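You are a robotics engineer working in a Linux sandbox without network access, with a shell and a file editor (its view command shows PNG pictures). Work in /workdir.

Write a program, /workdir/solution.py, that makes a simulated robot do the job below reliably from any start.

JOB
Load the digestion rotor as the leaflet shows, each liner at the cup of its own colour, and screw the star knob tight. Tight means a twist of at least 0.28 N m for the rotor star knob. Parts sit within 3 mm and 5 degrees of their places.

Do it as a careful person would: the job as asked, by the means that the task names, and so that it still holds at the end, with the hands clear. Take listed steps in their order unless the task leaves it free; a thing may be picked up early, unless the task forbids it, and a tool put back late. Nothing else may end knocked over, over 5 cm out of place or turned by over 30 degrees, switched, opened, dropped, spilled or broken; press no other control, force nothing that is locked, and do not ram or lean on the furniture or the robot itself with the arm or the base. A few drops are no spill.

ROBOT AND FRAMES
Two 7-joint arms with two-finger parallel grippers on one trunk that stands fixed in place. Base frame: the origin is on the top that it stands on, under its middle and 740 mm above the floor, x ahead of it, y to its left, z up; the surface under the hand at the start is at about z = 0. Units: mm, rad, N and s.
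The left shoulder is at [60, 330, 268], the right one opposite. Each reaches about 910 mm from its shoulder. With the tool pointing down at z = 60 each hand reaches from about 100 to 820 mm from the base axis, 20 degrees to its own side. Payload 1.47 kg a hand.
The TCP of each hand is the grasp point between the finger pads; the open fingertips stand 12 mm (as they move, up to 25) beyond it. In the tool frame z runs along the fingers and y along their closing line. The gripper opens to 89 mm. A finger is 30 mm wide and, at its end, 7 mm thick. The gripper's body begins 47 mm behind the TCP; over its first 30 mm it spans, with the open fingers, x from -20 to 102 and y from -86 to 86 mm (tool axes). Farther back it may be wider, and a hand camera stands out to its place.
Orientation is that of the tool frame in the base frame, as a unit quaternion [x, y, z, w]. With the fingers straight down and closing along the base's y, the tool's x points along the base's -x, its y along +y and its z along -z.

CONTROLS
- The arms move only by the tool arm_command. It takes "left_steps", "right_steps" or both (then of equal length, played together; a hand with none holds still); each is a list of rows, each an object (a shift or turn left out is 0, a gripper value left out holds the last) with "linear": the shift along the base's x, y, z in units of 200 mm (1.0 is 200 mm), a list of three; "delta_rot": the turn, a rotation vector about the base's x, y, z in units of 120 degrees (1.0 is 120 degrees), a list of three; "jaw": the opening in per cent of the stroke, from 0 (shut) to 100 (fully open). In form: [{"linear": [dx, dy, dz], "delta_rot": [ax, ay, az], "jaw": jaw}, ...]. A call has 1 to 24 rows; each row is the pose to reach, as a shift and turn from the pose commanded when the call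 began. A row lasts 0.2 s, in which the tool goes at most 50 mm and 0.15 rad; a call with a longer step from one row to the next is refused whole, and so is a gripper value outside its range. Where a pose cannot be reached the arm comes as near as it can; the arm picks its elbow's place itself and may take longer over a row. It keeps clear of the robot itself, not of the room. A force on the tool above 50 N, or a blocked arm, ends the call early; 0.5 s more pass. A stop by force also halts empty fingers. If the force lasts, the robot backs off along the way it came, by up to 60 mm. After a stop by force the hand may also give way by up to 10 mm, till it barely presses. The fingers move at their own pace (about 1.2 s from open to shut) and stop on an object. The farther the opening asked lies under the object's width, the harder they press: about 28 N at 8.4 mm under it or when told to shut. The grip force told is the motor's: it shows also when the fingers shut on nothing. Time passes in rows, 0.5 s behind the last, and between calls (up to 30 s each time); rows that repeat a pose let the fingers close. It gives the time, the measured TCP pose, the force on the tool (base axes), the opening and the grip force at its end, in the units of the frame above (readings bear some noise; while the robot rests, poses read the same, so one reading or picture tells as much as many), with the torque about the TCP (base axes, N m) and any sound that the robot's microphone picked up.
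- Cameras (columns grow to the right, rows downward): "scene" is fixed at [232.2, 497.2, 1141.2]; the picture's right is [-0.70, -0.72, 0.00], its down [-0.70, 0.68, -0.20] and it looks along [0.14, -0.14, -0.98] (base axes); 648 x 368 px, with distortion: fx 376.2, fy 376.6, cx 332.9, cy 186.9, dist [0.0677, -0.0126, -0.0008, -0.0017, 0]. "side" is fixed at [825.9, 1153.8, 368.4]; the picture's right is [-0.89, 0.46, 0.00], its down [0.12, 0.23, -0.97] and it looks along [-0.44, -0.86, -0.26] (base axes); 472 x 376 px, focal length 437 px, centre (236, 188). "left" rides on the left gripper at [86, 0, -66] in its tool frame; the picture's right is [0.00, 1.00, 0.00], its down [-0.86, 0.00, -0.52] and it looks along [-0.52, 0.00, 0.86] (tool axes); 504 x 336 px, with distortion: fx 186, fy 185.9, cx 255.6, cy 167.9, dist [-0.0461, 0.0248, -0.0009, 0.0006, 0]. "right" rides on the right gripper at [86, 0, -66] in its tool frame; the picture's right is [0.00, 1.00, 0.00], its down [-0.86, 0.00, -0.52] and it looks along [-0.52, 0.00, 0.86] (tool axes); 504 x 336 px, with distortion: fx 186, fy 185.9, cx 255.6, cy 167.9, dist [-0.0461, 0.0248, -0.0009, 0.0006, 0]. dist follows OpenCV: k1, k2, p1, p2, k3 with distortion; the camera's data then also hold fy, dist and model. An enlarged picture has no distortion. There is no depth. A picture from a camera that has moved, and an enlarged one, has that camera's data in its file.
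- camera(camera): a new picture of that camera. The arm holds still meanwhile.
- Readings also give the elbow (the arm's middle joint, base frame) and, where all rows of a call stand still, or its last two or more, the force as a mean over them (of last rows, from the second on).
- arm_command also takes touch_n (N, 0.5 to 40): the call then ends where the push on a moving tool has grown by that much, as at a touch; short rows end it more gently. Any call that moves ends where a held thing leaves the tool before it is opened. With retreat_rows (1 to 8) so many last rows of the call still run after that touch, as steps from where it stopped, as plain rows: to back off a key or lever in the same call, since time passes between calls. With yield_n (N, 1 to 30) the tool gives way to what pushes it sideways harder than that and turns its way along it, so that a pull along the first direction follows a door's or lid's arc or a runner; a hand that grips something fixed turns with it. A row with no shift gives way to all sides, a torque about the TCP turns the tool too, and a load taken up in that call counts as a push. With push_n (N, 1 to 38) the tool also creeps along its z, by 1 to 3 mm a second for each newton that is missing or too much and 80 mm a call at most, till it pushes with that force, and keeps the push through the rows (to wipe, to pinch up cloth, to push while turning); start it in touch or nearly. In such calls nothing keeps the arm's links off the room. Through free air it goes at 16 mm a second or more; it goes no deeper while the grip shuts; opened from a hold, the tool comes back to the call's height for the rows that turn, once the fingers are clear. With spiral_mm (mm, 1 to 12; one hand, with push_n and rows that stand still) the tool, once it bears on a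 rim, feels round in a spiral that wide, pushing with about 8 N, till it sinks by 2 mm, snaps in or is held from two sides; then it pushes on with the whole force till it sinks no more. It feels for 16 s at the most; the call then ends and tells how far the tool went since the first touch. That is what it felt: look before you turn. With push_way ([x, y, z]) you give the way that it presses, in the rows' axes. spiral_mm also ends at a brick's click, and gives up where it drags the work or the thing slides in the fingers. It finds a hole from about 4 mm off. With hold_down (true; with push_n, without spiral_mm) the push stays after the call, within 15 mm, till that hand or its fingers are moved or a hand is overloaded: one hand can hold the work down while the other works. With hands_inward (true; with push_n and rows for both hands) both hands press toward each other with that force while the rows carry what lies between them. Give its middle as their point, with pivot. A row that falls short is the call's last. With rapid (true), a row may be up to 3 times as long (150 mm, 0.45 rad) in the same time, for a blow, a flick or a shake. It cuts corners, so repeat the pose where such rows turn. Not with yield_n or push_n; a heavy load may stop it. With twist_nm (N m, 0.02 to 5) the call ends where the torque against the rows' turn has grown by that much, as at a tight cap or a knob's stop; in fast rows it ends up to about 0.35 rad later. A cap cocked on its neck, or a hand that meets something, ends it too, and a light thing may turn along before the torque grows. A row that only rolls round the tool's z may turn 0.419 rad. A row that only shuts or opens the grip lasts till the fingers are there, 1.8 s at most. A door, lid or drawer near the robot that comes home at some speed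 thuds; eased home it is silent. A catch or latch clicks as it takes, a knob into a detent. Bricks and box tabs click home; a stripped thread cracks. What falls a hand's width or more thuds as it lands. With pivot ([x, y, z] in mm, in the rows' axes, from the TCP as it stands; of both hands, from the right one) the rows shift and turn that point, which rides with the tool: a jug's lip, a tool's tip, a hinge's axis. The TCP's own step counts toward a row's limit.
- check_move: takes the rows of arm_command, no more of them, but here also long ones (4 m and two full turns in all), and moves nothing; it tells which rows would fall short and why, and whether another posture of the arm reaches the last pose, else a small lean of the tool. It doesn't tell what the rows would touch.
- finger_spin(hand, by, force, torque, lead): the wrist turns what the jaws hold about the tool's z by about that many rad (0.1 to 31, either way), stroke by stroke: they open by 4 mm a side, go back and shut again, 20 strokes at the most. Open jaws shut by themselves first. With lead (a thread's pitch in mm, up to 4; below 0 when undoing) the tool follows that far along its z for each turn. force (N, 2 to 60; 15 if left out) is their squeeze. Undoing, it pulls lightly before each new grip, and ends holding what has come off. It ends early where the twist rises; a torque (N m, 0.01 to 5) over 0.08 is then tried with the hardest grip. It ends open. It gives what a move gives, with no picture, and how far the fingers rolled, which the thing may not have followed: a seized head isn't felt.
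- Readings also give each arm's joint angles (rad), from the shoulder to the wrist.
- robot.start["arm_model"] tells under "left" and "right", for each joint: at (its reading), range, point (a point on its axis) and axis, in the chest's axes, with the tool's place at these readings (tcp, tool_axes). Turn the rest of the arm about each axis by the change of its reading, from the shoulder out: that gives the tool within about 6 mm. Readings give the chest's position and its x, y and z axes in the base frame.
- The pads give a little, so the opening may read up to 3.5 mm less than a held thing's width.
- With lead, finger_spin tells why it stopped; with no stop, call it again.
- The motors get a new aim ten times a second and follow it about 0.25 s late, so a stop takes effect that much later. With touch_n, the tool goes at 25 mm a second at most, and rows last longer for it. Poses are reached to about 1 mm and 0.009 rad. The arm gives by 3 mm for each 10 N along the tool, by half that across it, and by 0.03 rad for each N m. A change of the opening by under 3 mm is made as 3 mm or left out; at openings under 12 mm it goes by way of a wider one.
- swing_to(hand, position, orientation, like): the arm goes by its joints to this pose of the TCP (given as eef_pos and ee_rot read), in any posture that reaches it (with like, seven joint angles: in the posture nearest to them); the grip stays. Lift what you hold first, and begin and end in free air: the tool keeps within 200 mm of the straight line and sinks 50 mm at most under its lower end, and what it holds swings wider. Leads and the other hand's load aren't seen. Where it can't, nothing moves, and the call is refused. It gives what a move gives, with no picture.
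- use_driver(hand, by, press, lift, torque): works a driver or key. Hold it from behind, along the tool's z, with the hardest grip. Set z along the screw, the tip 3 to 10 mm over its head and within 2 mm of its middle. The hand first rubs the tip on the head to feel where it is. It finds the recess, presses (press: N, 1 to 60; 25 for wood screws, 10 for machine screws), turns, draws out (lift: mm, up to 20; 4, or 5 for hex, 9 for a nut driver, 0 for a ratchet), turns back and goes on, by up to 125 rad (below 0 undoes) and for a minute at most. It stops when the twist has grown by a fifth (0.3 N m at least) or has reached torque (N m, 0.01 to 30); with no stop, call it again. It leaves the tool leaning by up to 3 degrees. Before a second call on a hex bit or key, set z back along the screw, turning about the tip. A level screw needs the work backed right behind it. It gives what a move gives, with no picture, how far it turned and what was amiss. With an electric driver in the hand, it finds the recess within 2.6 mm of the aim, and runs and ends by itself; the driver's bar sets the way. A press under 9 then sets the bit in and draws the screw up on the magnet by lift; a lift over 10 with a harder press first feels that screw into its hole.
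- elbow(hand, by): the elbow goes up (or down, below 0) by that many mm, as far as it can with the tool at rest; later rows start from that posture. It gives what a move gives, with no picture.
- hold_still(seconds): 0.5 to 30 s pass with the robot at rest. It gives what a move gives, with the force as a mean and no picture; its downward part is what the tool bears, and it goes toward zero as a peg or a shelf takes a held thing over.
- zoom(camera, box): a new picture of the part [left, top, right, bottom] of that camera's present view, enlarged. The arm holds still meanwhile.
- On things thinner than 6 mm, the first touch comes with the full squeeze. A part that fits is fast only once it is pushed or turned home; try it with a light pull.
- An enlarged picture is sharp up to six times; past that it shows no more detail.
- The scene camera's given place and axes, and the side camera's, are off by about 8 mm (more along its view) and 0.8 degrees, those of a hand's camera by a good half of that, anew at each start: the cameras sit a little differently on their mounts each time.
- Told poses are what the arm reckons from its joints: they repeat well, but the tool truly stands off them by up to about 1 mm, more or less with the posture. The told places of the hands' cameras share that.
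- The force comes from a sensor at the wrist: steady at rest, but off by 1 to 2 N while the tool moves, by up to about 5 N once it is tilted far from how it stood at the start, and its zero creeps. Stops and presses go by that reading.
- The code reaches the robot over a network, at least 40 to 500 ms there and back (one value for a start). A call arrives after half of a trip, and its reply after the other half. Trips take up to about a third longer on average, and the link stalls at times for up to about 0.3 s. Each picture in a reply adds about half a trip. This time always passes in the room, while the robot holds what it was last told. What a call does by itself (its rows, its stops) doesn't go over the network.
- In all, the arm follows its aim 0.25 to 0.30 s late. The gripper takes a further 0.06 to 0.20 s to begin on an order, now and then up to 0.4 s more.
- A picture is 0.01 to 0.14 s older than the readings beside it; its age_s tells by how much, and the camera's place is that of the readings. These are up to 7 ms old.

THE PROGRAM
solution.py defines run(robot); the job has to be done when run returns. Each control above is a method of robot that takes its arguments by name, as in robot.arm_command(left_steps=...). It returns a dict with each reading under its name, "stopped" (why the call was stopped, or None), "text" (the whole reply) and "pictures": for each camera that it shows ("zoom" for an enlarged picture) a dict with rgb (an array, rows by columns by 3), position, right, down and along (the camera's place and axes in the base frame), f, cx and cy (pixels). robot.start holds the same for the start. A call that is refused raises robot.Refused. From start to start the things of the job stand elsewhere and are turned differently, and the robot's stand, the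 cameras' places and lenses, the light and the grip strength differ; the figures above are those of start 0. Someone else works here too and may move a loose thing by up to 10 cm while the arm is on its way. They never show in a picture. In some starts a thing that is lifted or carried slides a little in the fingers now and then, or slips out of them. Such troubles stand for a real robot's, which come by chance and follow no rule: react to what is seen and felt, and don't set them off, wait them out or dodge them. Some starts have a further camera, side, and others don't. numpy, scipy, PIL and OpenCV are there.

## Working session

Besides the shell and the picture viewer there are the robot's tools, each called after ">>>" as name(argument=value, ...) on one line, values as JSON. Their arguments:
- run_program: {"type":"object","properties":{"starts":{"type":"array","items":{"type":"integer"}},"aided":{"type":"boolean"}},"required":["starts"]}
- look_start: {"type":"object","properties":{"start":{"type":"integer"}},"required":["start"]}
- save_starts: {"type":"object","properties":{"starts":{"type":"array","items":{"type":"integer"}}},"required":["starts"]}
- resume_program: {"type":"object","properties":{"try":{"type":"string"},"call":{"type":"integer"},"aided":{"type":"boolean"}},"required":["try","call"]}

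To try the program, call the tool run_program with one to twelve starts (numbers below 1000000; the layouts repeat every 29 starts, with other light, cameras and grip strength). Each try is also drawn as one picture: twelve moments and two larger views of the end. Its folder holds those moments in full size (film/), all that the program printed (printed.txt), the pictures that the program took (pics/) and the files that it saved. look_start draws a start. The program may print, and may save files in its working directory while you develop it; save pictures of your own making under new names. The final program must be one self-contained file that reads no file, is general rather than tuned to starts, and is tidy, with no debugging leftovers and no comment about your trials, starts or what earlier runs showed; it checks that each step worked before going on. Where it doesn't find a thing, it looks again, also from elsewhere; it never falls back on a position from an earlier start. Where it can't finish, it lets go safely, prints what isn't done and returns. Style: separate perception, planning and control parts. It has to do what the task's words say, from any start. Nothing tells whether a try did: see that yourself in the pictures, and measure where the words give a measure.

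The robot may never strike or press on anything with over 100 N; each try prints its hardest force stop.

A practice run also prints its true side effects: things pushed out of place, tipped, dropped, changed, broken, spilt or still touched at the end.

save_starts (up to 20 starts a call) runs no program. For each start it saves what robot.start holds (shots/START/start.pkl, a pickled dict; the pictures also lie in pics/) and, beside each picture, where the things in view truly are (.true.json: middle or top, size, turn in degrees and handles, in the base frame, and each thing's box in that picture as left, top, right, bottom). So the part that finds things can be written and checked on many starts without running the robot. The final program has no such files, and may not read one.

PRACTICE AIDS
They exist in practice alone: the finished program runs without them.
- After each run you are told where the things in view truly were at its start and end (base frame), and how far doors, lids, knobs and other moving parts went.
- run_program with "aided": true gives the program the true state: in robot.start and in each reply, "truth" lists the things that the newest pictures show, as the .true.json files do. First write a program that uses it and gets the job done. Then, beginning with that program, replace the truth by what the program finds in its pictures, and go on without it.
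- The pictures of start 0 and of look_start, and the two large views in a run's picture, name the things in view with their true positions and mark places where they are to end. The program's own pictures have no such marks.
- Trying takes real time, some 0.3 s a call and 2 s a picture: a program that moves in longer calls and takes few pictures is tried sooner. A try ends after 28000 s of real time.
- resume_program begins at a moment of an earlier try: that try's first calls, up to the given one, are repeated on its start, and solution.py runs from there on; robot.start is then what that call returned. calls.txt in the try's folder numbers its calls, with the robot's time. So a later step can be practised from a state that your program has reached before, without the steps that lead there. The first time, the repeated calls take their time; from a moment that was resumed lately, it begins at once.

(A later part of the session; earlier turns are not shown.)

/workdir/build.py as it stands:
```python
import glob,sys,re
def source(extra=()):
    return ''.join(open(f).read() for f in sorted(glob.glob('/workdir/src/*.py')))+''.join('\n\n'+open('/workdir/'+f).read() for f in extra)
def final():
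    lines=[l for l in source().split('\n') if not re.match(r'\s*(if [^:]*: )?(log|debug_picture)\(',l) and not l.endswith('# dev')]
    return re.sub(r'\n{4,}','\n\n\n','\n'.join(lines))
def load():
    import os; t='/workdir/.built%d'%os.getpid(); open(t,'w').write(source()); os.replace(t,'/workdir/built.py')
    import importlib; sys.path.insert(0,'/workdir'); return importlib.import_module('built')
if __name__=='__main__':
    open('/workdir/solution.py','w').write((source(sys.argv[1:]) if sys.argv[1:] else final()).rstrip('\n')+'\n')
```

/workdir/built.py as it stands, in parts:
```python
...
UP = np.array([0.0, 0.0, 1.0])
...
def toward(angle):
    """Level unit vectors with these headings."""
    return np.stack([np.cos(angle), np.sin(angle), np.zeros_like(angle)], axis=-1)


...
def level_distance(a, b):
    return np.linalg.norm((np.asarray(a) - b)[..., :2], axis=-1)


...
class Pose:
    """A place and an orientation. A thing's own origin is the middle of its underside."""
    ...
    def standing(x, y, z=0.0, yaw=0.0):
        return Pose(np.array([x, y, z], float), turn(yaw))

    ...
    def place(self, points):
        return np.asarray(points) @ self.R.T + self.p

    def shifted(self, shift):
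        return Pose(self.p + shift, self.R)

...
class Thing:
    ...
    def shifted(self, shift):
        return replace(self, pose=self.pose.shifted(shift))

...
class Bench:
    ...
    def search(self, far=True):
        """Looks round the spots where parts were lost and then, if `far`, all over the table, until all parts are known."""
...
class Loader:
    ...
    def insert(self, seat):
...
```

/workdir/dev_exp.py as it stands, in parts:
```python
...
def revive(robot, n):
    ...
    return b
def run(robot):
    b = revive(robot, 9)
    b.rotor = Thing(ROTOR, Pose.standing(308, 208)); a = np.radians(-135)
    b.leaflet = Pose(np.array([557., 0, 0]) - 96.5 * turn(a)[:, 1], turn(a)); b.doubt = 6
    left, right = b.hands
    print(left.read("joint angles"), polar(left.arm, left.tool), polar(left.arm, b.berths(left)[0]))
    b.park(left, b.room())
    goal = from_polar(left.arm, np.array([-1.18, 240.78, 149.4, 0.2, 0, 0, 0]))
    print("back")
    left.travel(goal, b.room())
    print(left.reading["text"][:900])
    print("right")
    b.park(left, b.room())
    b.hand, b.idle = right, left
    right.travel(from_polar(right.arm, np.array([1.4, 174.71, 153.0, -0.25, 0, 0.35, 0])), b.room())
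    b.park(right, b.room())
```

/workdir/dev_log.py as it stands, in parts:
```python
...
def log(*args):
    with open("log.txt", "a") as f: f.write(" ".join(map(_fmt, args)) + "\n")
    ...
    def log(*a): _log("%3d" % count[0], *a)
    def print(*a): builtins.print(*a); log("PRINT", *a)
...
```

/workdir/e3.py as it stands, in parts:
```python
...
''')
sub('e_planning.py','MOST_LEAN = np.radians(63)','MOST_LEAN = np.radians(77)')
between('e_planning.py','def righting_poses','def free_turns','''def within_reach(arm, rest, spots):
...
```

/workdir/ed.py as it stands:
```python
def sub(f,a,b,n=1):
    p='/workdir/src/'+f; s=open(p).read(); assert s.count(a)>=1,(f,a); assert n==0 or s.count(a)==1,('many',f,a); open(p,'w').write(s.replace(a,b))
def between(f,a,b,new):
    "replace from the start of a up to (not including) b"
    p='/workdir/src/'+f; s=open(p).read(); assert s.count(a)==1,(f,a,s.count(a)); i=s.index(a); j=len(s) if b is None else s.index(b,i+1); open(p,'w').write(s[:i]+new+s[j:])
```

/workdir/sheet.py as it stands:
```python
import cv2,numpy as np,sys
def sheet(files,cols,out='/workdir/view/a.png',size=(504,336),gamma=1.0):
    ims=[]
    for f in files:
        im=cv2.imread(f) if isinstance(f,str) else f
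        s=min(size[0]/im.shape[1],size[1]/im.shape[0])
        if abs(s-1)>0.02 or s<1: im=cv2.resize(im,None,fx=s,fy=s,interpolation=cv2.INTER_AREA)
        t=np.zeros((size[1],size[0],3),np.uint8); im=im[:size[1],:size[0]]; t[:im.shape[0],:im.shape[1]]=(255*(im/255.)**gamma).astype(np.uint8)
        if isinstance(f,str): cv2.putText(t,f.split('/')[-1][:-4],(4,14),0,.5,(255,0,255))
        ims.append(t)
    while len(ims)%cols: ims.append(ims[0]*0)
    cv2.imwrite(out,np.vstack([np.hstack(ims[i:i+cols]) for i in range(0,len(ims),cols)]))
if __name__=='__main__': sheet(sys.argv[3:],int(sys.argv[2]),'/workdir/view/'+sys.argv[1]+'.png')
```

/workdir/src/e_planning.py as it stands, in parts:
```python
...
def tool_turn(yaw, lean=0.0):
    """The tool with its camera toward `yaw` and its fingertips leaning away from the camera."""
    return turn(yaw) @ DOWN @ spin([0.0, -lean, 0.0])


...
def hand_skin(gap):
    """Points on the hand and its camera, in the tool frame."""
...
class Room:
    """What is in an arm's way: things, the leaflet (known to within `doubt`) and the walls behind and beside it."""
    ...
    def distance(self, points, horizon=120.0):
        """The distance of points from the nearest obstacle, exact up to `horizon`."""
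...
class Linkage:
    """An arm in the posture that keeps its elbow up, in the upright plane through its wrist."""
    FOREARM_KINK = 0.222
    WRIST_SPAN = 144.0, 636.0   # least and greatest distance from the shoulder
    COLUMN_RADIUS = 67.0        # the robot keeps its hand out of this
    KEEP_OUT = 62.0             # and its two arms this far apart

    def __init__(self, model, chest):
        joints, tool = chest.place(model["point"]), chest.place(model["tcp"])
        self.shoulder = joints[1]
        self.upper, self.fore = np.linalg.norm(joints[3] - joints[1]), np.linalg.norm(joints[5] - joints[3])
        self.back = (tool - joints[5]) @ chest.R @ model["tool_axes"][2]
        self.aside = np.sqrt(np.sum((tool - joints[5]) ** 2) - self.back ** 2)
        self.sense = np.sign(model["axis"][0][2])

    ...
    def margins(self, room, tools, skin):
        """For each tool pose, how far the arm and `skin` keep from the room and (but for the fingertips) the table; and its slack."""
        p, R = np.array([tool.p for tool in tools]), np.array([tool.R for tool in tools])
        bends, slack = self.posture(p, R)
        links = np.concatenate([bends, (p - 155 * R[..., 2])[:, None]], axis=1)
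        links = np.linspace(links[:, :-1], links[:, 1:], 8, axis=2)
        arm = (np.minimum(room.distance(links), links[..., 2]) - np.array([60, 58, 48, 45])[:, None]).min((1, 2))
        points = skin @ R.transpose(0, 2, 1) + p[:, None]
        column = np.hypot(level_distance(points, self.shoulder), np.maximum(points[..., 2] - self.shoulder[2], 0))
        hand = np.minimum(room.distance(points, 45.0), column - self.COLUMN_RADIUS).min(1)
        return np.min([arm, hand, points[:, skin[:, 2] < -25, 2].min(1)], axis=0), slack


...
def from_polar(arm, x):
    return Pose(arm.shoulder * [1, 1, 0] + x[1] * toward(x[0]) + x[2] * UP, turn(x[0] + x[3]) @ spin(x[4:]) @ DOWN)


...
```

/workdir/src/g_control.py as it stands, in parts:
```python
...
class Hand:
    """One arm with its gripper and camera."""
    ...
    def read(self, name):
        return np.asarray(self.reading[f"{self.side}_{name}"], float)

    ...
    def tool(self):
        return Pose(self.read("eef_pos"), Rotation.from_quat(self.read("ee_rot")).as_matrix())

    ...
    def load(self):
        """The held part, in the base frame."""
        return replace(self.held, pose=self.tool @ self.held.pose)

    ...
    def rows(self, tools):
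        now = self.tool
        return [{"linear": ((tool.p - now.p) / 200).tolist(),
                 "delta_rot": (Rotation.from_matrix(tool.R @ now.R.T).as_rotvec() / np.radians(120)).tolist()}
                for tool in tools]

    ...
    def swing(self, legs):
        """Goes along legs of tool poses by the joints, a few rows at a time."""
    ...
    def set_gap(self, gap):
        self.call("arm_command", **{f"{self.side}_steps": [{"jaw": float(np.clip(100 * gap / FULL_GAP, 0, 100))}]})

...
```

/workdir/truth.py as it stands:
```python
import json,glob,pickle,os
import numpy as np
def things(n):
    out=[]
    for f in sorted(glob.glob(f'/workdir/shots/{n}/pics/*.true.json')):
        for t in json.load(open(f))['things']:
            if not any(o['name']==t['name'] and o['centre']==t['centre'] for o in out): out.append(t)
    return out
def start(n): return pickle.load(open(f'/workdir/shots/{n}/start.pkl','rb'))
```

>>> run_program(starts=[125,1021,1039,134,135,136])

```text
start 125: the program ran to its end; ended at 977 s after 520 calls; force stops 0; side effects: none; picture: runs/036_start125/film.png
truly, at the start (base frame, mm): digestion rotor middle [308.0, 208.0, 84.0], turned -147.0 degrees; pressure sleeve middle [565.0, 362.0, 42.0], turned -98.0 degrees; red banded liner middle [275.0, -99.0, 52.0], turned 28.0 degrees; liner lid middle [460.0, 517.0, 14.0], turned -128.0 degrees; pressure sleeve middle [453.0, 329.0, 42.0], turned 44.0 degrees; yellow banded liner middle [251.0, 24.0, 52.0], turned -151.0 degrees; liner lid middle [458.0, 121.0, 14.0], turned -163.0 degrees; pressure sleeve middle [661.0, 366.0, 42.0], turned 56.0 degrees; green banded liner middle [183.0, -18.0, 52.0], turned 132.0 degrees; liner lid middle [500.0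, 267.0, 14.0], turned -18.0 degrees; pressure sleeve middle [591.0, 244.0, 42.0], turned -125.0 degrees; blue banded liner middle [75.0, 69.0, 52.0], turned 107.0 degrees; liner lid middle [148.0, 107.0, 14.0], turned 155.0 degrees; rotor clamping cross middle [628.0, 541.0, 15.0], turned 156.0 degrees; rotor star knob middle [89.0, -160.0, 11.0], turned -6.0 degrees; leaflet middle [557.0, 0.0, 133.0], turned -135.0 degrees
truly, at the end (base frame, mm): digestion rotor middle [307.0, 208.0, 84.0], turned -150.0 degrees; pressure sleeve middle [292.0, 154.0, 56.0], turned 167.0 degrees; red banded liner middle [320.0, 262.0, 66.0], turned 65.0 degrees; liner lid middle [252.0, 222.0, 124.0], turned 67.0 degrees; pressure sleeve middle [321.0, 262.0, 56.0], turned 120.0 degrees; yellow banded liner middle [252.0, 223.0, 66.0], turned 104.0 degrees; liner lid middle [321.0, 262.0, 124.0], turned -148.0 degrees; pressure sleeve middle [252.0, 222.0, 56.0], turned -109.0 degrees; green banded liner middle [292.0, 154.0, 66.0], turned 136.0 degrees; liner lid middle [292.0, 154.0, 124.0], turned -53.0 degrees; pressure sleeve middle [361.0, 193.0, 56.0], turned -130.0 degrees; blue banded liner middle [361.0, 193.0, 66.0], turned 173.0 degrees; liner lid middle [361.0, 193.0, 124.0], turned -159.0 degrees; rotor clamping cross middle [307.0, 208.0, 138.0], turned 120.0 degrees; rotor star knob middle [307.0, 208.0, 164.0], turned -35.0 degrees
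The rotor is loaded and the knob tightened to 0.44 N m.
real 567 s, cpu 43 s, calls 520

start 1021: the program ran to its end; ended at 776 s after 484 calls; force stops 0; side effects: none; picture: runs/036_start1021/film.png
truly, at the start (base frame, mm): digestion rotor middle [333.0, 281.0, 84.0], turned -4.0 degrees; pressure sleeve middle [94.0, 245.0, 42.0], turned 168.0 degrees; red banded liner middle [402.0, 52.0, 52.0], turned -44.0 degrees; liner lid middle [201.0, 568.0, 14.0], turned 46.0 degrees; pressure sleeve middle [166.0, 312.0, 42.0], turned -7.0 degrees; yellow banded liner middle [337.0, 112.0, 52.0], turned -136.0 degrees; liner lid middle [163.0, 227.0, 14.0], turned 8.0 degrees; pressure sleeve middle [258.0, 460.0, 42.0], turned -120.0 degrees; green banded liner middle [405.0, 137.0, 52.0], turned -53.0 degrees; liner lid middle [71.0, 154.0, 14.0], turned 60.0 degrees; pressure sleeve middle [510.0, 554.0, 42.0], turned -63.0 degrees; blue banded liner middle [268.0, 60.0, 52.0], turned -174.0 degrees; liner lid middle [457.0, -62.0, 14.0], turned 103.0 degrees; rotor clamping cross middle [248.0, 680.0, 15.0], turned -89.0 degrees; rotor star knob middle [230.0, -28.0, 11.0], turned -87.0 degrees; weighing paper box middle [628.0, -320.0, 25.0], turned -84.0 degrees
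truly, at the end (base frame, mm): digestion rotor middle [333.0, 282.0, 84.0], turned -8.0 degrees; pressure sleeve middle [367.0, 236.0, 56.0], turned -145.0 degrees; red banded liner middle [289.0, 247.0, 66.0], turned -106.0 degrees; liner lid middle [299.0, 326.0, 124.0], turned 52.0 degrees; pressure sleeve middle [378.0, 316.0, 56.0], turned 19.0 degrees; yellow banded liner middle [367.0, 236.0, 66.0], turned -110.0 degrees; liner lid middle [367.0, 236.0, 124.0], turned 34.0 degrees; pressure sleeve middle [289.0, 248.0, 56.0], turned 72.0 degrees; green banded liner middle [378.0, 315.0, 66.0], turned -19.0 degrees; liner lid middle [378.0, 315.0, 124.0], turned 126.0 degrees; pressure sleeve middle [299.0, 326.0, 56.0], turned 3.0 degrees; blue banded liner middle [299.0, 326.0, 66.0], turned -36.0 degrees; liner lid middle [289.0, 248.0, 124.0], turned 80.0 degrees; rotor clamping cross middle [333.0, 281.0, 138.0], turned 172.0 degrees; rotor star knob middle [333.0, 282.0, 164.0], turned -16.0 degrees
sleeve at the green cup: the arm can't reach the pose
The rotor is loaded and the knob tightened to 0.44 N m.
real 505 s, cpu 39 s, calls 484

start 1039: the program ran to its end; ended at 930 s after 497 calls; force stops 0; side effects: none; picture: runs/036_start1039/film.png
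truly, at the start (base frame, mm): digestion rotor middle [301.0, 229.0, 84.0], turned -135.0 degrees; pressure sleeve middle [600.0, 281.0, 42.0], turned 31.0 degrees; red banded liner middle [250.0, -113.0, 52.0], turned -49.0 degrees; liner lid middle [522.0, 612.0, 14.0], turned -144.0 degrees; pressure sleeve middle [516.0, 364.0, 42.0], turned 11.0 degrees; yellow banded liner middle [175.0, 152.0, 52.0], turned 137.0 degrees; liner lid middle [422.0, 291.0, 14.0], turned -41.0 degrees; pressure sleeve middle [547.0, 199.0, 42.0], turned -76.0 degrees; green banded liner middle [365.0, 88.0, 52.0], turned 123.0 degrees; liner lid middle [264.0, 21.0, 14.0], turned 101.0 degrees; pressure sleeve middle [449.0, 152.0, 42.0], turned -124.0 degrees; blue banded liner middle [202.0, -15.0, 52.0], turned 138.0 degrees; liner lid middle [130.0, 247.0, 14.0], turned -117.0 degrees; rotor clamping cross middle [770.0, 377.0, 15.0], turned -95.0 degrees; rotor star knob middle [126.0, -98.0, 11.0], turned 156.0 degrees; leaflet middle [550.0, -19.0, 133.0], turned -136.0 degrees
truly, at the end (base frame, mm): digestion rotor middle [301.0, 229.0, 84.0], turned -135.0 degrees; pressure sleeve middle [245.0, 229.0, 56.0], turned -142.0 degrees; red banded liner middle [301.0, 286.0, 66.0], turned -17.0 degrees; liner lid middle [301.0, 285.0, 124.0], turned -153.0 degrees; pressure sleeve middle [300.0, 173.0, 56.0], turned -70.0 degrees; yellow banded liner middle [245.0, 229.0, 66.0], turned 48.0 degrees; liner lid middle [301.0, 172.0, 124.0], turned -71.0 degrees; pressure sleeve middle [356.0, 228.0, 56.0], turned -66.0 degrees; green banded liner middle [301.0, 173.0, 66.0], turned 113.0 degrees; liner lid middle [246.0, 229.0, 124.0], turned 61.0 degrees; pressure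 sleeve middle [301.0, 285.0, 56.0], turned -16.0 degrees; blue banded liner middle [356.0, 228.0, 66.0], turned -165.0 degrees; liner lid middle [357.0, 228.0, 124.0], turned -77.0 degrees; rotor clamping cross middle [301.0, 228.0, 138.0], turned 135.0 degrees; rotor star knob middle [301.0, 229.0, 164.0], turned -143.0 degrees
sleeve at the yellow cup: a move was stopped: stopped in row 5 (left hand): the held thing left the tool; the commanded pose is now the measured one
lid at the yellow cup: a move was stopped: stopped in row 9 (left hand): the held thing left the tool; the commanded pose is now the measured one
The rotor is loaded and the knob tightened to 0.45 N m.
real 563 s, cpu 55 s, calls 497

start 134: the program ran to its end; ended at 699 s after 474 calls; force stops 0; side effects: none; picture: runs/036_start134/film.png
truly, at the start (base frame, mm): digestion rotor middle [382.0, 139.0, 84.0], turned -37.0 degrees; pressure sleeve middle [224.0, 283.0, 42.0], turned 58.0 degrees; red banded liner middle [272.0, -83.0, 52.0], turned -160.0 degrees; liner lid middle [356.0, 366.0, 14.0], turned -7.0 degrees; pressure sleeve middle [562.0, 229.0, 42.0], turned 75.0 degrees; yellow banded liner middle [235.0, 200.0, 52.0], turned 23.0 degrees; liner lid middle [473.0, 259.0, 14.0], turned -88.0 degrees; pressure sleeve middle [487.0, 626.0, 42.0], turned -175.0 degrees; green banded liner middle [269.0, -8.0, 52.0], turned 144.0 degrees; liner lid middle [153.0, 221.0, 14.0], turned -77.0 degrees; pressure sleeve middle [614.0, 368.0, 42.0], turned 51.0 degrees; blue banded liner middle [166.0, 66.0, 52.0], turned -108.0 degrees; liner lid middle [206.0, -136.0, 14.0], turned -53.0 degrees; rotor clamping cross middle [477.0, 425.0, 15.0], turned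 162.0 degrees; rotor star knob middle [108.0, 131.0, 11.0], turned -105.0 degrees; leaflet middle [544.0, -25.0, 133.0], turned -136.0 degrees
truly, at the end (base frame, mm): digestion rotor middle [382.0, 139.0, 84.0], turned -37.0 degrees; pressure sleeve middle [438.0, 147.0, 56.0], turned 77.0 degrees; red banded liner middle [327.0, 130.0, 66.0], turned 60.0 degrees; liner lid middle [327.0, 130.0, 124.0], turned -118.0 degrees; pressure sleeve middle [391.0, 83.0, 56.0], turned 44.0 degrees; yellow banded liner middle [391.0, 83.0, 66.0], turned -2.0 degrees; liner lid middle [375.0, 195.0, 124.0], turned -30.0 degrees; pressure sleeve middle [374.0, 194.0, 56.0], turned -117.0 degrees; green banded liner middle [438.0, 146.0, 66.0], turned -175.0 degrees; liner lid middle [438.0, 147.0, 124.0], turned -59.0 degrees; pressure sleeve middle [327.0, 130.0, 56.0], turned -120.0 degrees; blue banded liner middle [375.0, 195.0, 66.0], turned 32.0 degrees; liner lid middle [391.0, 83.0, 124.0], turned -14.0 degrees; rotor clamping cross middle [383.0, 139.0, 138.0], turned 144.0 degrees; rotor star knob middle [382.0, 139.0, 164.0], turned 0.0 degrees
The rotor is loaded and the knob tightened to 0.45 N m.
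real 458 s, cpu 37 s, calls 474

start 135: the program ran to its end; ended at 495 s after 358 calls; force stops 0; side effects: none; picture: runs/036_start135/film.png
truly, at the start (base frame, mm): digestion rotor middle [323.0, 187.0, 84.0], turned -141.0 degrees; pressure sleeve middle [327.0, 487.0, 42.0], turned -2.0 degrees; red banded liner middle [194.0, -88.0, 52.0], turned -62.0 degrees; liner lid middle [530.0, 206.0, 14.0], turned 97.0 degrees; pressure sleeve middle [217.0, 336.0, 42.0], turned 72.0 degrees; yellow banded liner middle [202.0, 13.0, 52.0], turned -23.0 degrees; liner lid middle [149.0, 270.0, 14.0], turned -15.0 degrees; pressure sleeve middle [437.0, 372.0, 42.0], turned -49.0 degrees; green banded liner middle [289.0, -38.0, 52.0], turned -157.0 degrees; liner lid middle [260.0, 49.0, 14.0], turned 58.0 degrees; pressure sleeve middle [627.0, 434.0, 42.0], turned -96.0 degrees; blue banded liner middle [166.0, 118.0, 52.0], turned 69.0 degrees; liner lid middle [368.0, 33.0, 14.0], turned -114.0 degrees; rotor clamping cross middle [700.0, 295.0, 15.0], turned 134.0 degrees; rotor star knob middle [110.0, 51.0, 11.0], turned -1.0 degrees; leaflet middle [513.0, -30.0, 133.0], turned -135.0 degrees
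truly, at the end (base frame, mm): digestion rotor middle [323.0, 187.0, 84.0], turned -141.0 degrees; pressure sleeve middle [317.0, 132.0, 56.0], turned -117.0 degrees; red banded liner middle [329.0, 243.0, 66.0], turned -46.0 degrees; liner lid middle [267.0, 193.0, 124.0], turned -28.0 degrees; pressure sleeve middle [378.0, 181.0, 56.0], turned 47.0 degrees; yellow banded liner middle [267.0, 193.0, 66.0], turned -120.0 degrees; liner lid middle [149.0, 270.0, 14.0], turned -15.0 degrees; pressure sleeve middle [329.0, 243.0, 56.0], turned 36.0 degrees; green banded liner middle [316.0, 131.0, 66.0], turned -165.0 degrees; liner lid middle [330.0, 243.0, 124.0], turned 122.0 degrees; pressure sleeve middle [267.0, 193.0, 56.0], turned 100.0 degrees; blue banded liner middle [378.0, 181.0, 66.0], turned 103.0 degrees; liner lid middle [317.0, 131.0, 124.0], turned -160.0 degrees; rotor clamping cross middle [700.0, 295.0, 15.0], turned 134.0 degrees; rotor star knob middle [110.0, 51.0, 11.0], turned -1.0 degrees
lid at the blue cup: the arm can't reach the pose
lid at the blue cup: the arm can't reach the pose
lid at the blue cup: the arm can't reach the pose
lid at the blue cup: the arm can't reach the pose
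lid at the blue cup: the arm can't reach the pose
lid at the blue cup: the arm can't reach the pose
lid at the blue cup: the arm can't reach the pose
lid at the blue cup: the arm can't reach the pose
lid at the blue cup: the arm can't reach the pose
lid at the blue cup: the arm can't reach the pose
Stopped because 10 tries at one step failed. Not done: lid at the blue cup, cross, knob, tightening the knob.
real 285 s, cpu 31 s, calls 358

start 136: the program ran to its end; ended at 771 s after 526 calls; force stops 0; side effects: none; picture: runs/036_start136/film.png
truly, at the start (base frame, mm): digestion rotor middle [332.0, 178.0, 84.0], turned -131.0 degrees; pressure sleeve middle [593.0, 343.0, 42.0], turned 132.0 degrees; red banded liner middle [217.0, 3.0, 52.0], turned -104.0 degrees; liner lid middle [268.0, 341.0, 14.0], turned 117.0 degrees; pressure sleeve middle [461.0, 281.0, 42.0], turned -51.0 degrees; yellow banded liner middle [161.0, 296.0, 52.0], turned -97.0 degrees; liner lid middle [562.0, 425.0, 14.0], turned 167.0 degrees; pressure sleeve middle [376.0, 363.0, 42.0], turned 58.0 degrees; green banded liner middle [231.0, 83.0, 52.0], turned 172.0 degrees; liner lid middle [170.0, 148.0, 14.0], turned 52.0 degrees; pressure sleeve middle [514.0, 497.0, 42.0], turned 142.0 degrees; blue banded liner middle [169.0, 35.0, 52.0], turned -36.0 degrees; liner lid middle [101.0, 203.0, 14.0], turned -165.0 degrees; rotor clamping cross middle [711.0, 440.0, 15.0], turned -67.0 degrees; rotor star knob middle [60.0, 71.0, 11.0], turned -167.0 degrees; leaflet middle [604.0, 44.0, 133.0], turned -138.0 degrees
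truly, at the end (base frame, mm): digestion rotor middle [332.0, 178.0, 84.0], turned -131.0 degrees; pressure sleeve middle [388.0, 181.0, 56.0], turned 103.0 degrees; red banded liner middle [329.0, 233.0, 66.0], turned 17.0 degrees; liner lid middle [330.0, 234.0, 124.0], turned 140.0 degrees; pressure sleeve middle [329.0, 233.0, 56.0], turned 42.0 degrees; yellow banded liner middle [276.0, 174.0, 66.0], turned 129.0 degrees; liner lid middle [276.0, 174.0, 124.0], turned 29.0 degrees; pressure sleeve middle [336.0, 121.0, 56.0], turned -28.0 degrees; green banded liner middle [335.0, 122.0, 66.0], turned 172.0 degrees; liner lid middle [336.0, 121.0, 124.0], turned 75.0 degrees; pressure sleeve middle [276.0, 175.0, 56.0], turned -13.0 degrees; blue banded liner middle [388.0, 181.0, 66.0], turned 0.0 degrees; liner lid middle [388.0, 181.0, 124.0], turned -112.0 degrees; rotor clamping cross middle [333.0, 177.0, 138.0], turned -131.0 degrees; rotor star knob middle [332.0, 178.0, 164.0], turned -172.0 degrees
liner at the blue cup: a move was stopped: stopped in row 4 (left hand): the held thing left the tool; the commanded pose is now the measured one
lid at the red cup: the part is no longer where it was
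cross: a move was stopped: stopped in row 5 (left hand): the held thing left the tool; the commanded pose is now the measured one
The rotor is loaded and the knob tightened to 0.44 N m.
real 494 s, cpu 41 s, calls 526
```

```bash
cd /workdir && awk '$1>=270' runs/036_start135/log.txt | grep -E "choice|pick|check|arrived" | cut -c1-250 | head -50; for s in 125 1021 1039 134 135 136; do python3 - $s <<'EOF'
import sys,re,numpy as np
L=open(f'/workdir/runs/036_start{sys.argv[1]}/log.txt').read()
q=np.array([np.array(m.split(),float) for m in re.findall(r'(?:arrived|swung) \w+ \[([^\]]*)\]',L)])
print(sys.argv[1],'swings',L.count('swung'),'max |q3|',abs(q[:,2]).max(), 'max err', max([np.linalg.norm(np.array(m.split(),float)) for m in re.findall(r'swung \w+ \[[^\]]*\] \[([^\]]*)\]',L)],default=0))
EOF
done
```

```text
270 choice left 15.85 True
272 arrived left [ 0.4  -0.06  0.37  2.31  0.02  0.89  0.76]
273 pick lid None [367.21  33.1    0.  ] moved [-0.73 -0.82  0.  ] 0.91 [ -0.77 427.1   39.98   0.77   0.     0.     0.  ]
283 arrived left [ 0.47 -0.5   0.17  2.52  0.09  1.13 -0.21]
292 choice left 6.21 True
294 arrived left [ 0.32 -0.81  0.1   2.86  0.12  1.61  0.08]
295 pick lid None [149.1  270.78   0.  ] moved [1.36 0.56 0.  ] 0.87 [ -0.57 110.98  44.63   0.31   0.     0.52  -0.  ]
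296 check left hand would fall short: row 3, 4, 5 (row 3: the arm would meet the robot's body; short by 12.0 mm and 0.0 rad; no clear posture reaches the last pose from here; it does with the tool turned by [0.227, -0.052, -0.14] rad about the base a
298 choice left 6.06 True
300 arrived left [ 0.62 -0.83  0.21  2.87 -0.01  1.6  -0.32]
301 pick lid None [149.3  270.51   0.  ] moved [ 0.27 -0.23  0.  ] 0.89 [ -0.6  111.09  44.63  -0.44   0.     0.52  -0.  ]
302 check left hand would fall short: row 3, 4, 5 (row 3: the arm would meet the robot's body; short by 11.0 mm and 0.0 rad; another posture of the arm reaches the last pose)
304 choice left 4.40 True
306 arrived left [ 0.21 -0.83  0.06  2.88  0.16  1.61  0.2 ]
307 pick lid None [149.02 270.86   0.  ] moved [-0.37  0.34  0.  ] 0.88 [ -0.56 110.4   44.63   0.56  -0.     0.52   0.  ]
308 check left hand would fall short: row 3, 4, 5 (row 3: the arm would meet the robot's body; short by 14.0 mm and 0.0 rad; no clear posture reaches the last pose from here; it does with the tool turned by [0.0, -0.262, 0.0] rad about the base axes)
310 choice left 1.55 True
312 arrived left [ 0.73 -0.89  0.24  2.9  -0.04  1.59 -0.46]
313 pick lid None [149.6  270.37   0.  ] moved [ 0.65 -0.55  0.  ] 0.88 [ -0.61 110.8   44.63  -0.7    0.     0.52  -0.  ]
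314 check left hand would fall short: row 3, 4, 5 (row 3: the arm would meet the robot's body; short by 14.0 mm and 0.0 rad; no clear posture reaches the last pose from here; it does with the tool turned by [0.052, -0.227, -0.122] rad about the base 
316 choice left 0.20 True
318 arrived left [ 0.1  -0.89  0.02  2.9   0.2   1.62  0.33]
319 pick lid None [148.79 270.8    0.  ] moved [-0.86  0.49  0.  ] 0.87 [ -0.56 109.51  44.63   0.82  -0.     0.52   0.  ]
320 check left hand would fall short: row 3, 4, 5 (row 3: the arm would meet the robot's body; short by 15.0 mm and 0.0 rad; no clear posture reaches the last pose from here)
322 choice left -1.45 True
324 arrived left [ 0.3  -0.8   0.1   2.85  0.12  1.61  0.07]
325 pick lid None [149.28 270.71   0.  ] moved [ 0.42 -0.09  0.  ] 0.89 [ -0.57 111.18  44.63   0.31  -0.     0.52   0.  ]
326 check left hand would fall short: row 3, 4, 5 (row 3: the arm would meet the robot's body; short by 12.0 mm and 0.0 rad; no clear posture reaches the last pose from here; it does with the tool turned by [0.227, -0.052, -0.122] rad about the base 
328 choice left -1.80 True
330 arrived left [ 0.61 -0.84  0.21  2.87 -0.    1.6  -0.33]
331 pick lid None [149.69 270.6    0.  ] moved [ 0.47 -0.15  0.  ] 0.88 [ -0.6  111.36  44.63  -0.45  -0.     0.52   0.  ]
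332 check left hand would fall short: row 3, 4, 5 (row 3: the arm would meet the robot's body; short by 12.0 mm and 0.0 rad; another posture of the arm reaches the last pose)
334 choice left -3.30 True
336 arrived left [ 0.2  -0.83  0.06  2.87  0.16  1.61  0.19]
337 pick lid None [148.87 271.03   0.  ] moved [-0.82  0.53  0.  ] 0.87 [ -0.56 110.18  44.63   0.56   0.     0.52  -0.  ]
338 check left hand would fall short: row 3, 4, 5 (row 3: the arm would meet the robot's body; short by 15.0 mm and 0.0 rad; no clear posture reaches the last pose from here; it does with the tool turned by [0.0, -0.262, 0.0] rad about the base axes)
340 choice left -6.51 True
342 arrived left [ 0.72 -0.89  0.25  2.9  -0.04  1.59 -0.47]
343 pick lid None [149.61 270.36   0.  ] moved [ 0.65 -0.65  0.  ] 0.87 [ -0.61 110.81  44.63  -0.7    0.     0.52   0.  ]
344 check left hand would fall short: row 3, 4, 5 (row 3: the arm would meet the robot's body; short by 14.0 mm and 0.0 rad; no clear posture reaches the last pose from here; it does with the tool turned by [0.052, -0.227, -0.14] rad about the base a
346 choice left -7.85 True
348 arrived left [ 0.09 -0.89  0.02  2.9   0.2   1.62  0.32]
349 pick lid None [148.5  270.74   0.  ] moved [-1.16  0.3   0.  ] 0.86 [ -0.56 109.3   44.63   0.82   0.     0.52  -0.  ]
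350 check left hand would fall short: row 3, 4, 5 (row 3: the arm would meet the robot's body; short by 15.0 mm and 0.0 rad; no clear posture reaches the last pose from here)
358 arrived left [-2.29  0.1  -0.37  1.13  0.04  1.93 -0.02]
125 swings 21 max |q3| 0.79 max err 1.6297545827516484
1021 swings 9 max |q3| 0.94 max err 1.8612092843095318
1039 swings 12 max |q3| 0.62 max err 1.1545128842936314
134 swings 10 max |q3| 0.82 max err 1.4595204691952763
135 swings 6 max |q3| 0.63 max err 1.5868522300453813
136 swings 8 max |q3| 0.72 max err 1.6458736281987143
```

```bash
cd /workdir && python3 - <<'EOF'
s=open('/workdir/dev_exp.py').read()
s=s[:s.index('def run(robot):')]+'''def run(robot):
    import re
    b = revive(robot, 19)
    left = b.hands[0]
    out = []
    left.swing([[from_polar(left.arm, np.array([-0.6, 230, 260, 0, 0, 0, 0]))]])
    for gap in (32, 54):
        left.set_gap(gap)
        for lean, roll, radius in itertools.product((0, 10, 20, 30, 40), (0, 0.8, 1.6) if gap == 32 else (0, 0.8), range(85, 200, 10)):
            if radius > 195 - 1.5 * lean: continue
            zs = np.linspace(198, 22, 23)
            tools = [Pose(left.arm.shoulder * [1, 1, 0] + radius * toward(-0.6) + z * UP, tool_turn(-0.6 + roll, np.radians(lean))) for z in zs]
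            text = robot.check_move(left_steps=left.rows([left.tool.shifted(UP)] + tools))["text"]
            m = re.search(r"fall short: row (\\d+).*?\\(row \\d+: ([^;]*);", text)
            out.append((gap, lean, roll, radius, zs[int(m.group(1)) - 2] if m else 0, m.group(2) if m else ""))
    pickle.dump(out, open("reach.pkl", "wb"))
'''
open('/workdir/dev_exp.py','w').write(s)
EOF
python3 build.py dev_exp.py
```

```text
(no output)
```

>>> resume_program(try="runs/036_start135", call=292)

```text
start 135: the program ran to its end; ended at 446 s after 223 calls; force stops 0; side effects: none; picture: runs/037_start135/film.png
truly, at the start (base frame, mm): digestion rotor middle [323.0, 187.0, 84.0], turned -141.0 degrees; pressure sleeve middle [327.0, 487.0, 42.0], turned -2.0 degrees; red banded liner middle [194.0, -88.0, 52.0], turned -62.0 degrees; liner lid middle [530.0, 206.0, 14.0], turned 97.0 degrees; pressure sleeve middle [217.0, 336.0, 42.0], turned 72.0 degrees; yellow banded liner middle [202.0, 13.0, 52.0], turned -23.0 degrees; liner lid middle [149.0, 270.0, 14.0], turned -15.0 degrees; pressure sleeve middle [437.0, 372.0, 42.0], turned -49.0 degrees; green banded liner middle [289.0, -38.0, 52.0], turned -157.0 degrees; liner lid middle [260.0, 49.0, 14.0], turned 58.0 degrees; pressure sleeve middle [627.0, 434.0, 42.0], turned -96.0 degrees; blue banded liner middle [166.0, 118.0, 52.0], turned 69.0 degrees; liner lid middle [368.0, 33.0, 14.0], turned -114.0 degrees; rotor clamping cross middle [700.0, 295.0, 15.0], turned 134.0 degrees; rotor star knob middle [110.0, 51.0, 11.0], turned -1.0 degrees; leaflet middle [513.0, -30.0, 133.0], turned -135.0 degrees
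truly, at the end (base frame, mm): digestion rotor middle [323.0, 187.0, 84.0], turned -141.0 degrees; pressure sleeve middle [317.0, 132.0, 56.0], turned -117.0 degrees; red banded liner middle [329.0, 243.0, 66.0], turned -46.0 degrees; liner lid middle [267.0, 193.0, 124.0], turned -28.0 degrees; pressure sleeve middle [378.0, 181.0, 56.0], turned 47.0 degrees; yellow banded liner middle [267.0, 193.0, 66.0], turned -120.0 degrees; liner lid middle [149.0, 270.0, 14.0], turned -15.0 degrees; pressure sleeve middle [329.0, 243.0, 56.0], turned 36.0 degrees; green banded liner middle [316.0, 131.0, 66.0], turned -165.0 degrees; liner lid middle [330.0, 243.0, 124.0], turned 122.0 degrees; pressure sleeve middle [267.0, 193.0, 56.0], turned 100.0 degrees; blue banded liner middle [378.0, 181.0, 66.0], turned 103.0 degrees; liner lid middle [317.0, 131.0, 124.0], turned -160.0 degrees; rotor clamping cross middle [700.0, 295.0, 15.0], turned 134.0 degrees; rotor star knob middle [110.0, 51.0, 11.0], turned -1.0 degrees; leaflet middle [513.0, -30.0, 133.0], turned -135.0 degrees
    swing_to left [ 0.6  -0.9   0.    2.65  0.    1.39 -0.01] [250. 200. 260.] [-104.  441.  491.] None 419.9
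    arm_command left [ 0.6  -0.9   0.    2.65  0.    1.39 -0.01] [250. 200. 260.] [-104.  441.  491.] None 420.9
    arm_command left [ 0.6  -0.9   0.    2.65  0.    1.39 -0.01] [250. 200. 260.] [-104.  441.  491.] None 436.4
```

```bash
cd /workdir && cat > t_reach2.py <<'EOF'
from devlib import *
from collections import Counter
out=pickle.load(open('runs/037_start135/reach.pkl','rb'))
class R_: start=start(19)
arm=Hand(R_,'left').arm
room=Room([],Pose.standing(5000,5000,yaw=-0.78))
print(Counter(o[5] for o in out))
def model(gap,lean,roll,radius):
    zs=np.linspace(198,22,23)
    tools=[Pose(arm.shoulder*[1,1,0]+radius*toward(-0.6)+z*UP,tool_turn(-0.6+roll,np.radians(lean))) for z in zs]
    m,s=arm.margins(room,tools,hand_skin(gap))
    bad=(m<1)|(s<0)
    return (zs[np.argmax(bad)] if bad.any() else 0),m,s
if __name__=='__main__':
  for key,g in itertools.groupby(out,key=lambda o:o[:3]):
    print(key,' '.join('%d:%3d%s/%3d'%(o[3],o[4],o[5][:1] if o[5] else ' ',model(*o[:4])[0]) for o in g))
EOF
python3 t_reach2.py
```

```text
Counter({"the arm would meet the robot's body": 109, '': 82, 'joint 2, 4 at its end (1 is at the shoulder)': 29})
(32, 0, 0) 85:198t/198 95:198t/198 105:198t/198 115:198t/198 125:134t/150 135: 94j/150 145: 86j/142 155: 70j/134 165: 46j/134 175: 30t/118 185:  0 /110 195:  0 /102
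(32, 0, 0.8) 85:198t/198 95:198t/198 105:198t/198 115:198t/198 125:110j/198 135: 94j/150 145: 86j/142 155: 70j/134 165: 54j/134 175: 30t/118 185:  0 /110 195:  0 /102
(32, 0, 1.6) 85:198t/198 95:198t/198 105:198t/198 115:198t/198 125:198t/198 135:150t/150 145: 86j/142 155: 70j/134 165: 54j/134 175: 30t/118 185:  0 /110 195:  0 /102
(32, 10, 0) 85:198t/198 95:198t/198 105:190t/190 115: 46j/126 125: 30t/118 135:  0 /110 145:  0 / 94 155:  0 / 86 165:  0 / 62 175:  0 / 22
(32, 10, 0.8) 85:198t/198 95:198t/198 105:110t/198 115: 70j/198 125: 54j/126 135: 38t/118 145:  0 /110 155:  0 /102 165:  0 / 86 175:  0 / 70
(32, 10, 1.6) 85:198t/198 95:198t/198 105:198t/198 115:198t/198 125:174t/198 135:118t/150 145: 86j/142 155: 62j/134 165: 54t/126 175:  0 /118
(32, 20, 0) 85:198t/198 95:110t/102 105:  0 / 86 115:  0 / 70 125:  0 / 46 135:  0 /  0 145:  0 /  0 155:  0 /  0 165:  0 /  0
(32, 20, 0.8) 85:198t/198 95:198t/198 105:110t/198 115:  0 /102 125:  0 / 86 135:  0 / 70 145:  0 / 38 155:  0 /  0 165:  0 /  0
(32, 20, 1.6) 85:198t/198 95:198t/198 105:198t/198 115:198t/198 125:174t/198 135:118t/134 145: 54j/134 155: 38t/126 165:  0 /118
(32, 30, 0) 85:198t/198 95:102t/  0 105:102t/  0 115:  0 /  0 125:  0 /  0 135:  0 /  0 145:  0 /  0
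(32, 30, 0.8) 85:198t/198 95:198t/198 105:102t/  0 115:  0 /  0 125:  0 /  0 135:  0 /  0 145:  0 /  0
(32, 30, 1.6) 85:198t/198 95:198t/198 105:198t/198 115:198t/198 125:174t/198 135:118t/118 145: 54t/110
(32, 40, 0) 85:198t/198 95:166t/  0 105: 94t/  0 115:  0 /  0 125:  0 /  0 135:  0 /  0
(32, 40, 0.8) 85:198t/198 95:198t/198 105:110t/  0 115: 94t/  0 125:  0 /  0 135:  0 /  0
(32, 40, 1.6) 85:198t/198 95:198t/198 105:198t/198 115:190t/198 125:182t/198 135:118t/  0
(54, 0, 0) 85:198t/198 95:198t/198 105:198t/198 115:198t/198 125:134t/150 135: 94j/150 145: 86j/142 155: 70j/134 165: 46j/134 175: 30t/118 185:  0 /110 195:  0 /102
(54, 0, 0.8) 85:198t/198 95:198t/198 105:198t/198 115:198t/198 125:110j/198 135: 94j/150 145: 86j/142 155: 70j/134 165: 54j/134 175: 30t/118 185:  0 /110 195:  0 /102
(54, 10, 0) 85:198t/198 95:198t/198 105:190t/190 115: 46j/126 125: 30t/118 135:  0 /110 145:  0 / 94 155:  0 / 86 165:  0 / 62 175:  0 / 22
(54, 10, 0.8) 85:198t/198 95:198t/198 105:182t/198 115:110t/198 125: 54j/126 135: 38t/118 145:  0 /110 155:  0 /102 165:  0 / 86 175:  0 / 70
(54, 20, 0) 85:198t/190 95:102t/102 105:  0 / 86 115:  0 / 70 125:  0 / 46 135:  0 /  0 145:  0 /  0 155:  0 /  0 165:  0 /  0
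(54, 20, 0.8) 85:198t/198 95:198t/198 105:174t/198 115:102t/102 125:  0 / 86 135:  0 / 70 145:  0 / 38 155:  0 /  0 165:  0 /  0
(54, 30, 0) 85:174t/198 95:102t/  0 105:  0 /  0 115:  0 /  0 125:  0 /  0 135:  0 /  0 145:  0 /  0
(54, 30, 0.8) 85:198t/198 95:198t/198 105:174t/198 115:102t/  0 125:  0 /  0 135:  0 /  0 145:  0 /  0
(54, 40, 0) 85:174t/198 95:102t/  0 105:  0 /  0 115:  0 /  0 125:  0 /  0 135:  0 /  0
(54, 40, 0.8) 85:198t/198 95:198t/198 105:174t/198 115:102t/  0 125:  0 /  0 135:  0 /  0
```

```bash
cd /workdir && cat > t_reach3.py <<'EOF'
from t_reach2 import *
zs=np.linspace(198,22,23)
D=[]
for gap,lean,roll,radius,zf,why in out:
    tools=[Pose(arm.shoulder*[1,1,0]+radius*toward(-0.6)+z*UP,tool_turn(-0.6+roll,np.radians(lean))) for z in zs]
    pts=np.array([t.place(hand_skin(gap)) for t in tools])
    D.append(((gap,lean,roll,radius),zf,level_distance(pts,arm.shoulder),pts[...,2],arm.margins(room,tools,hand_skin(gap))[1]))
for Rc,Rb,zb in itertools.product((67,72,76),(78,82,85,88,92),(80,90,100)):
    wrong=[];lost=0
    for key,zf,r,z,s in D:
        m=np.minimum((np.hypot(r,np.maximum(z-268,0))-Rc),np.hypot(np.maximum(r-Rb,0),np.maximum(z-zb,0))).min(1)
        bad=(m<1)|(s<0); zm=zs[np.argmax(bad)] if bad.any() else 0
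        if zm<zf: wrong.append(key+(int(zf),int(zm)))
        lost+= zf==0 and zm>0
    print(Rc,Rb,zb,'too bold',len(wrong),'lost',lost,wrong if len(wrong)<5 else '')
EOF
python3 t_reach3.py | awk '$6<9'
```

```text
67 78 100 too bold 4 lost 44 [(32, 30, 0, 105, 102, 0), (32, 40, 0, 95, 166, 110), (32, 40, 1.6, 135, 118, 62), (54, 20, 0, 85, 198, 190)]
67 82 90 too bold 5 lost 46 
67 82 100 too bold 3 lost 46 [(32, 40, 0, 95, 166, 110), (32, 40, 1.6, 135, 118, 70), (54, 20, 0, 85, 198, 190)]
67 85 90 too bold 3 lost 48 [(32, 40, 0, 95, 166, 110), (32, 40, 1.6, 135, 118, 62), (54, 20, 0, 85, 198, 190)]
67 85 100 too bold 3 lost 48 [(32, 40, 0, 95, 166, 118), (32, 40, 1.6, 135, 118, 70), (54, 20, 0, 85, 198, 190)]
67 88 90 too bold 3 lost 51 [(32, 40, 0, 95, 166, 110), (32, 40, 1.6, 135, 118, 70), (54, 20, 0, 85, 198, 190)]
67 88 100 too bold 3 lost 51 [(32, 40, 0, 95, 166, 118), (32, 40, 1.6, 135, 118, 78), (54, 20, 0, 85, 198, 190)]
67 92 80 too bold 7 lost 55 
67 92 90 too bold 3 lost 55 [(32, 40, 0, 95, 166, 118), (32, 40, 1.6, 135, 118, 70), (54, 20, 0, 85, 198, 190)]
67 92 100 too bold 3 lost 55 [(32, 40, 0, 95, 166, 126), (32, 40, 1.6, 135, 118, 78), (54, 20, 0, 85, 198, 190)]
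72 78 80 too bold 5 lost 44 
72 78 90 too bold 4 lost 44 [(32, 30, 0, 105, 102, 0), (32, 40, 0.8, 115, 94, 86), (54, 30, 0, 95, 102, 94), (54, 40, 0, 95, 102, 94)]
72 78 100 too bold 1 lost 44 [(32, 30, 0, 105, 102, 0)]
72 82 80 too bold 5 lost 46 
72 82 90 too bold 1 lost 46 [(54, 30, 0, 95, 102, 94)]
72 82 100 too bold 0 lost 46 []
72 85 80 too bold 4 lost 48 [(32, 30, 0, 105, 102, 94), (32, 40, 0, 105, 94, 86), (54, 30, 0, 95, 102, 94), (54, 40, 0, 95, 102, 94)]
72 85 90 too bold 0 lost 48 []
72 85 100 too bold 0 lost 48 []
72 88 80 too bold 3 lost 51 [(32, 30, 0, 105, 102, 94), (54, 30, 0, 95, 102, 94), (54, 40, 0, 95, 102, 94)]
72 88 90 too bold 0 lost 51 []
72 88 100 too bold 0 lost 51 []
72 92 80 too bold 2 lost 55 [(32, 30, 0, 105, 102, 94), (54, 40, 0, 95, 102, 94)]
72 92 90 too bold 0 lost 55 []
72 92 100 too bold 0 lost 55 []
76 78 80 too bold 3 lost 44 [(32, 30, 0, 105, 102, 0), (32, 40, 0, 105, 94, 86), (32, 40, 0.8, 115, 94, 78)]
76 78 90 too bold 2 lost 44 [(32, 30, 0, 105, 102, 0), (32, 40, 0.8, 115, 94, 86)]
76 78 100 too bold 1 lost 44 [(32, 30, 0, 105, 102, 0)]
76 82 80 too bold 3 lost 46 [(32, 30, 0, 105, 102, 94), (32, 40, 0, 105, 94, 86), (32, 40, 0.8, 115, 94, 86)]
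76 82 90 too bold 0 lost 46 []
76 82 100 too bold 0 lost 46 []
76 85 80 too bold 2 lost 48 [(32, 30, 0, 105, 102, 94), (32, 40, 0, 105, 94, 86)]
76 85 90 too bold 0 lost 48 []
76 85 100 too bold 0 lost 48 []
76 88 80 too bold 1 lost 51 [(32, 30, 0, 105, 102, 94)]
76 88 90 too bold 0 lost 51 []
76 88 100 too bold 0 lost 51 []
76 92 80 too bold 1 lost 55 [(32, 30, 0, 105, 102, 94)]
76 92 90 too bold 0 lost 55 []
76 92 100 too bold 0 lost 55 []
```

```bash
cd /workdir && cat > /tmp/e.py <<'EOF'
import sys; sys.path.insert(0,'/workdir')
from ed import *
f='e_planning.py'
sub(f,'''    COLUMN_RADIUS = 67.0        # the robot keeps its hand out of this
    KEEP_OUT = 62.0             # and its two arms this far apart
''','''    COLUMN_RADIUS = 72.0        # the robot keeps its hand out of this,
    FOOT = 85.0, 90.0           # out of this radius and height
    KEEP_OUT = 62.0             # and its two arms this far apart
''')
sub(f,'''        column = np.hypot(level_distance(points, self.shoulder), np.maximum(points[..., 2] - self.shoulder[2], 0))
        hand = np.minimum(room.distance(points, 45.0), column - self.COLUMN_RADIUS).min(1)
''','''        radii, heights = level_distance(points, self.shoulder), points[..., 2]
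        column = np.hypot(radii, np.maximum(heights - self.shoulder[2], 0)) - self.COLUMN_RADIUS
        foot = np.maximum(radii - self.FOOT[0], heights - self.FOOT[1])
        hand = np.min([room.distance(points, 45.0), column, foot], axis=(0, 2))
''')
EOF
python3 /tmp/e.py; cat t_seq.py
```

```text
from devlib import *
import built,time,sys
built.log=lambda *a:None
class Fake:
    def __init__(s,n): s.start=start(n)
def set_tool(h,tool):
    h.reading=dict(h.reading); h.reading[h.side+'_eef_pos']=tool.p; h.reading[h.side+'_ee_rot']=Rotation.from_matrix(tool.R).as_quat(); h.reading[h.side+'_elbow']=h.arm.posture(tool.p,tool.R)[0][1]
def bench_of(n,noise=1.0):
    rng=np.random.default_rng(n)
    s=start(n)
    for k,v in s['pictures'].items(): pass
    b=Bench(Fake(n)); T=true_things(n)
    for t in T: t.pose=t.pose.shifted(np.append(rng.normal(0,noise,2),0))
    b.rotor=[t for t in T if t.kind is ROTOR][0]; b.loose=[t for t in T if t.kind is not ROTOR]; b.leaflet=true_leaflet(n); b.doubt=6; b.colours=list(HUES); b.table=[t.pose.p for t in b.loose]
    b.hands.sort(key=lambda hand: level_distance(hand.arm.shoulder, b.rotor.pose.p))
    return b
def take(b,h):
    b.hand,b.idle=sorted(b.hands,key=lambda o:o is not h)
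    for k,g in enumerate(b.berths(b.idle)[:12]):
        if plan_way(b.idle.arm,b.room(h.shape()),b.idle.tool,g,b.idle.skin()) is not None: set_tool(b.idle,g); break
    else: print('NO PARK')
    if k: print('berth',k)
def way(b,goal):
    h=b.hand; w=plan_way(h.arm,b.room(),h.tool,goal,h.skin()); set_tool(h,goal); return '' if w is not None else '!NOWAY'
if __name__=='__main__':
  for n in (map(int,sys.argv[1:]) if len(sys.argv)>1 else range(29)):
    if n==24: continue
    t0=time.time(); b=bench_of(n); take(b,b.hands[0]); L=Loader(b); out=[]
    set_tool(b.hand,viewing_pose(b.hand.arm,b.room(),b.rotor.pose.p,350,0,b.hand.skin()))
    for seat in L.seats():
        for i in range(3):
            plan=L.best_plan(seat,list(filter(seat.takes,b.loose)))
            if plan is None: out.append(f'{seat.kind.name}:NONE'); break
            if plan.hand is not b.hand: take(b,plan.hand)
            h=b.hand; h.reading[h.side+'_finger_gap']=GRIPS[seat.kind].width+14
            w=way(b,plan.tool.raised(OVER_PARTS))
            lean=round(np.degrees(np.arccos(-plan.tool.R[2,2])))
            b.loose.remove(plan.part); h.held=replace(plan.part,pose=plan.tool.inverse()@plan.part.pose); h.reading[h.side+'_finger_gap']=GRIPS[seat.kind].width
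            if plan.direct:
                o=L.put_options(h,seat,h.held,plan.width)
                w+=way(b,o[0][1].raised(seat.hover-(o[0][1]@h.held.pose).p[2]))
            else:
                h.width=plan.width; tool=L.set_down_pose(); w+=way(b,tool.raised(OVER_PARTS)); b.loose.append(carried(tool,[h.held])[0])
            if h is not b.hands[0] or plan.worth<7 or w or lean>10: out.append(f'{seat.kind.name}:{"" if h is b.hands[0] else "OTHER "}{plan.worth:.0f} l{lean} z{plan.tool.p[2]:.0f}{"" if plan.direct else " relay"}{w}')
            h.held=None
            if plan.direct: b.loaded[seat]=replace(plan.part,pose=seat.pose); break
    room=b.room(); knob=b.assembly()[Seat(KNOB)] if Seat(KNOB) in b.loaded else None
    if knob:
        room.things=[t for t in room.things if t.kind is not KNOB]; g=pick_poses(b.hand.arm,room,knob,0.,13.,70.)
        out.append(str(g and free_turns(b.hand.arm,room,g[0][1])))
    print(n,[(h.side[0],polar(h.arm,b.berths(h)[0])[:3].round(1).tolist()) for h in b.hands],out,'%.0fs'%(time.time()-t0),flush=True)
```

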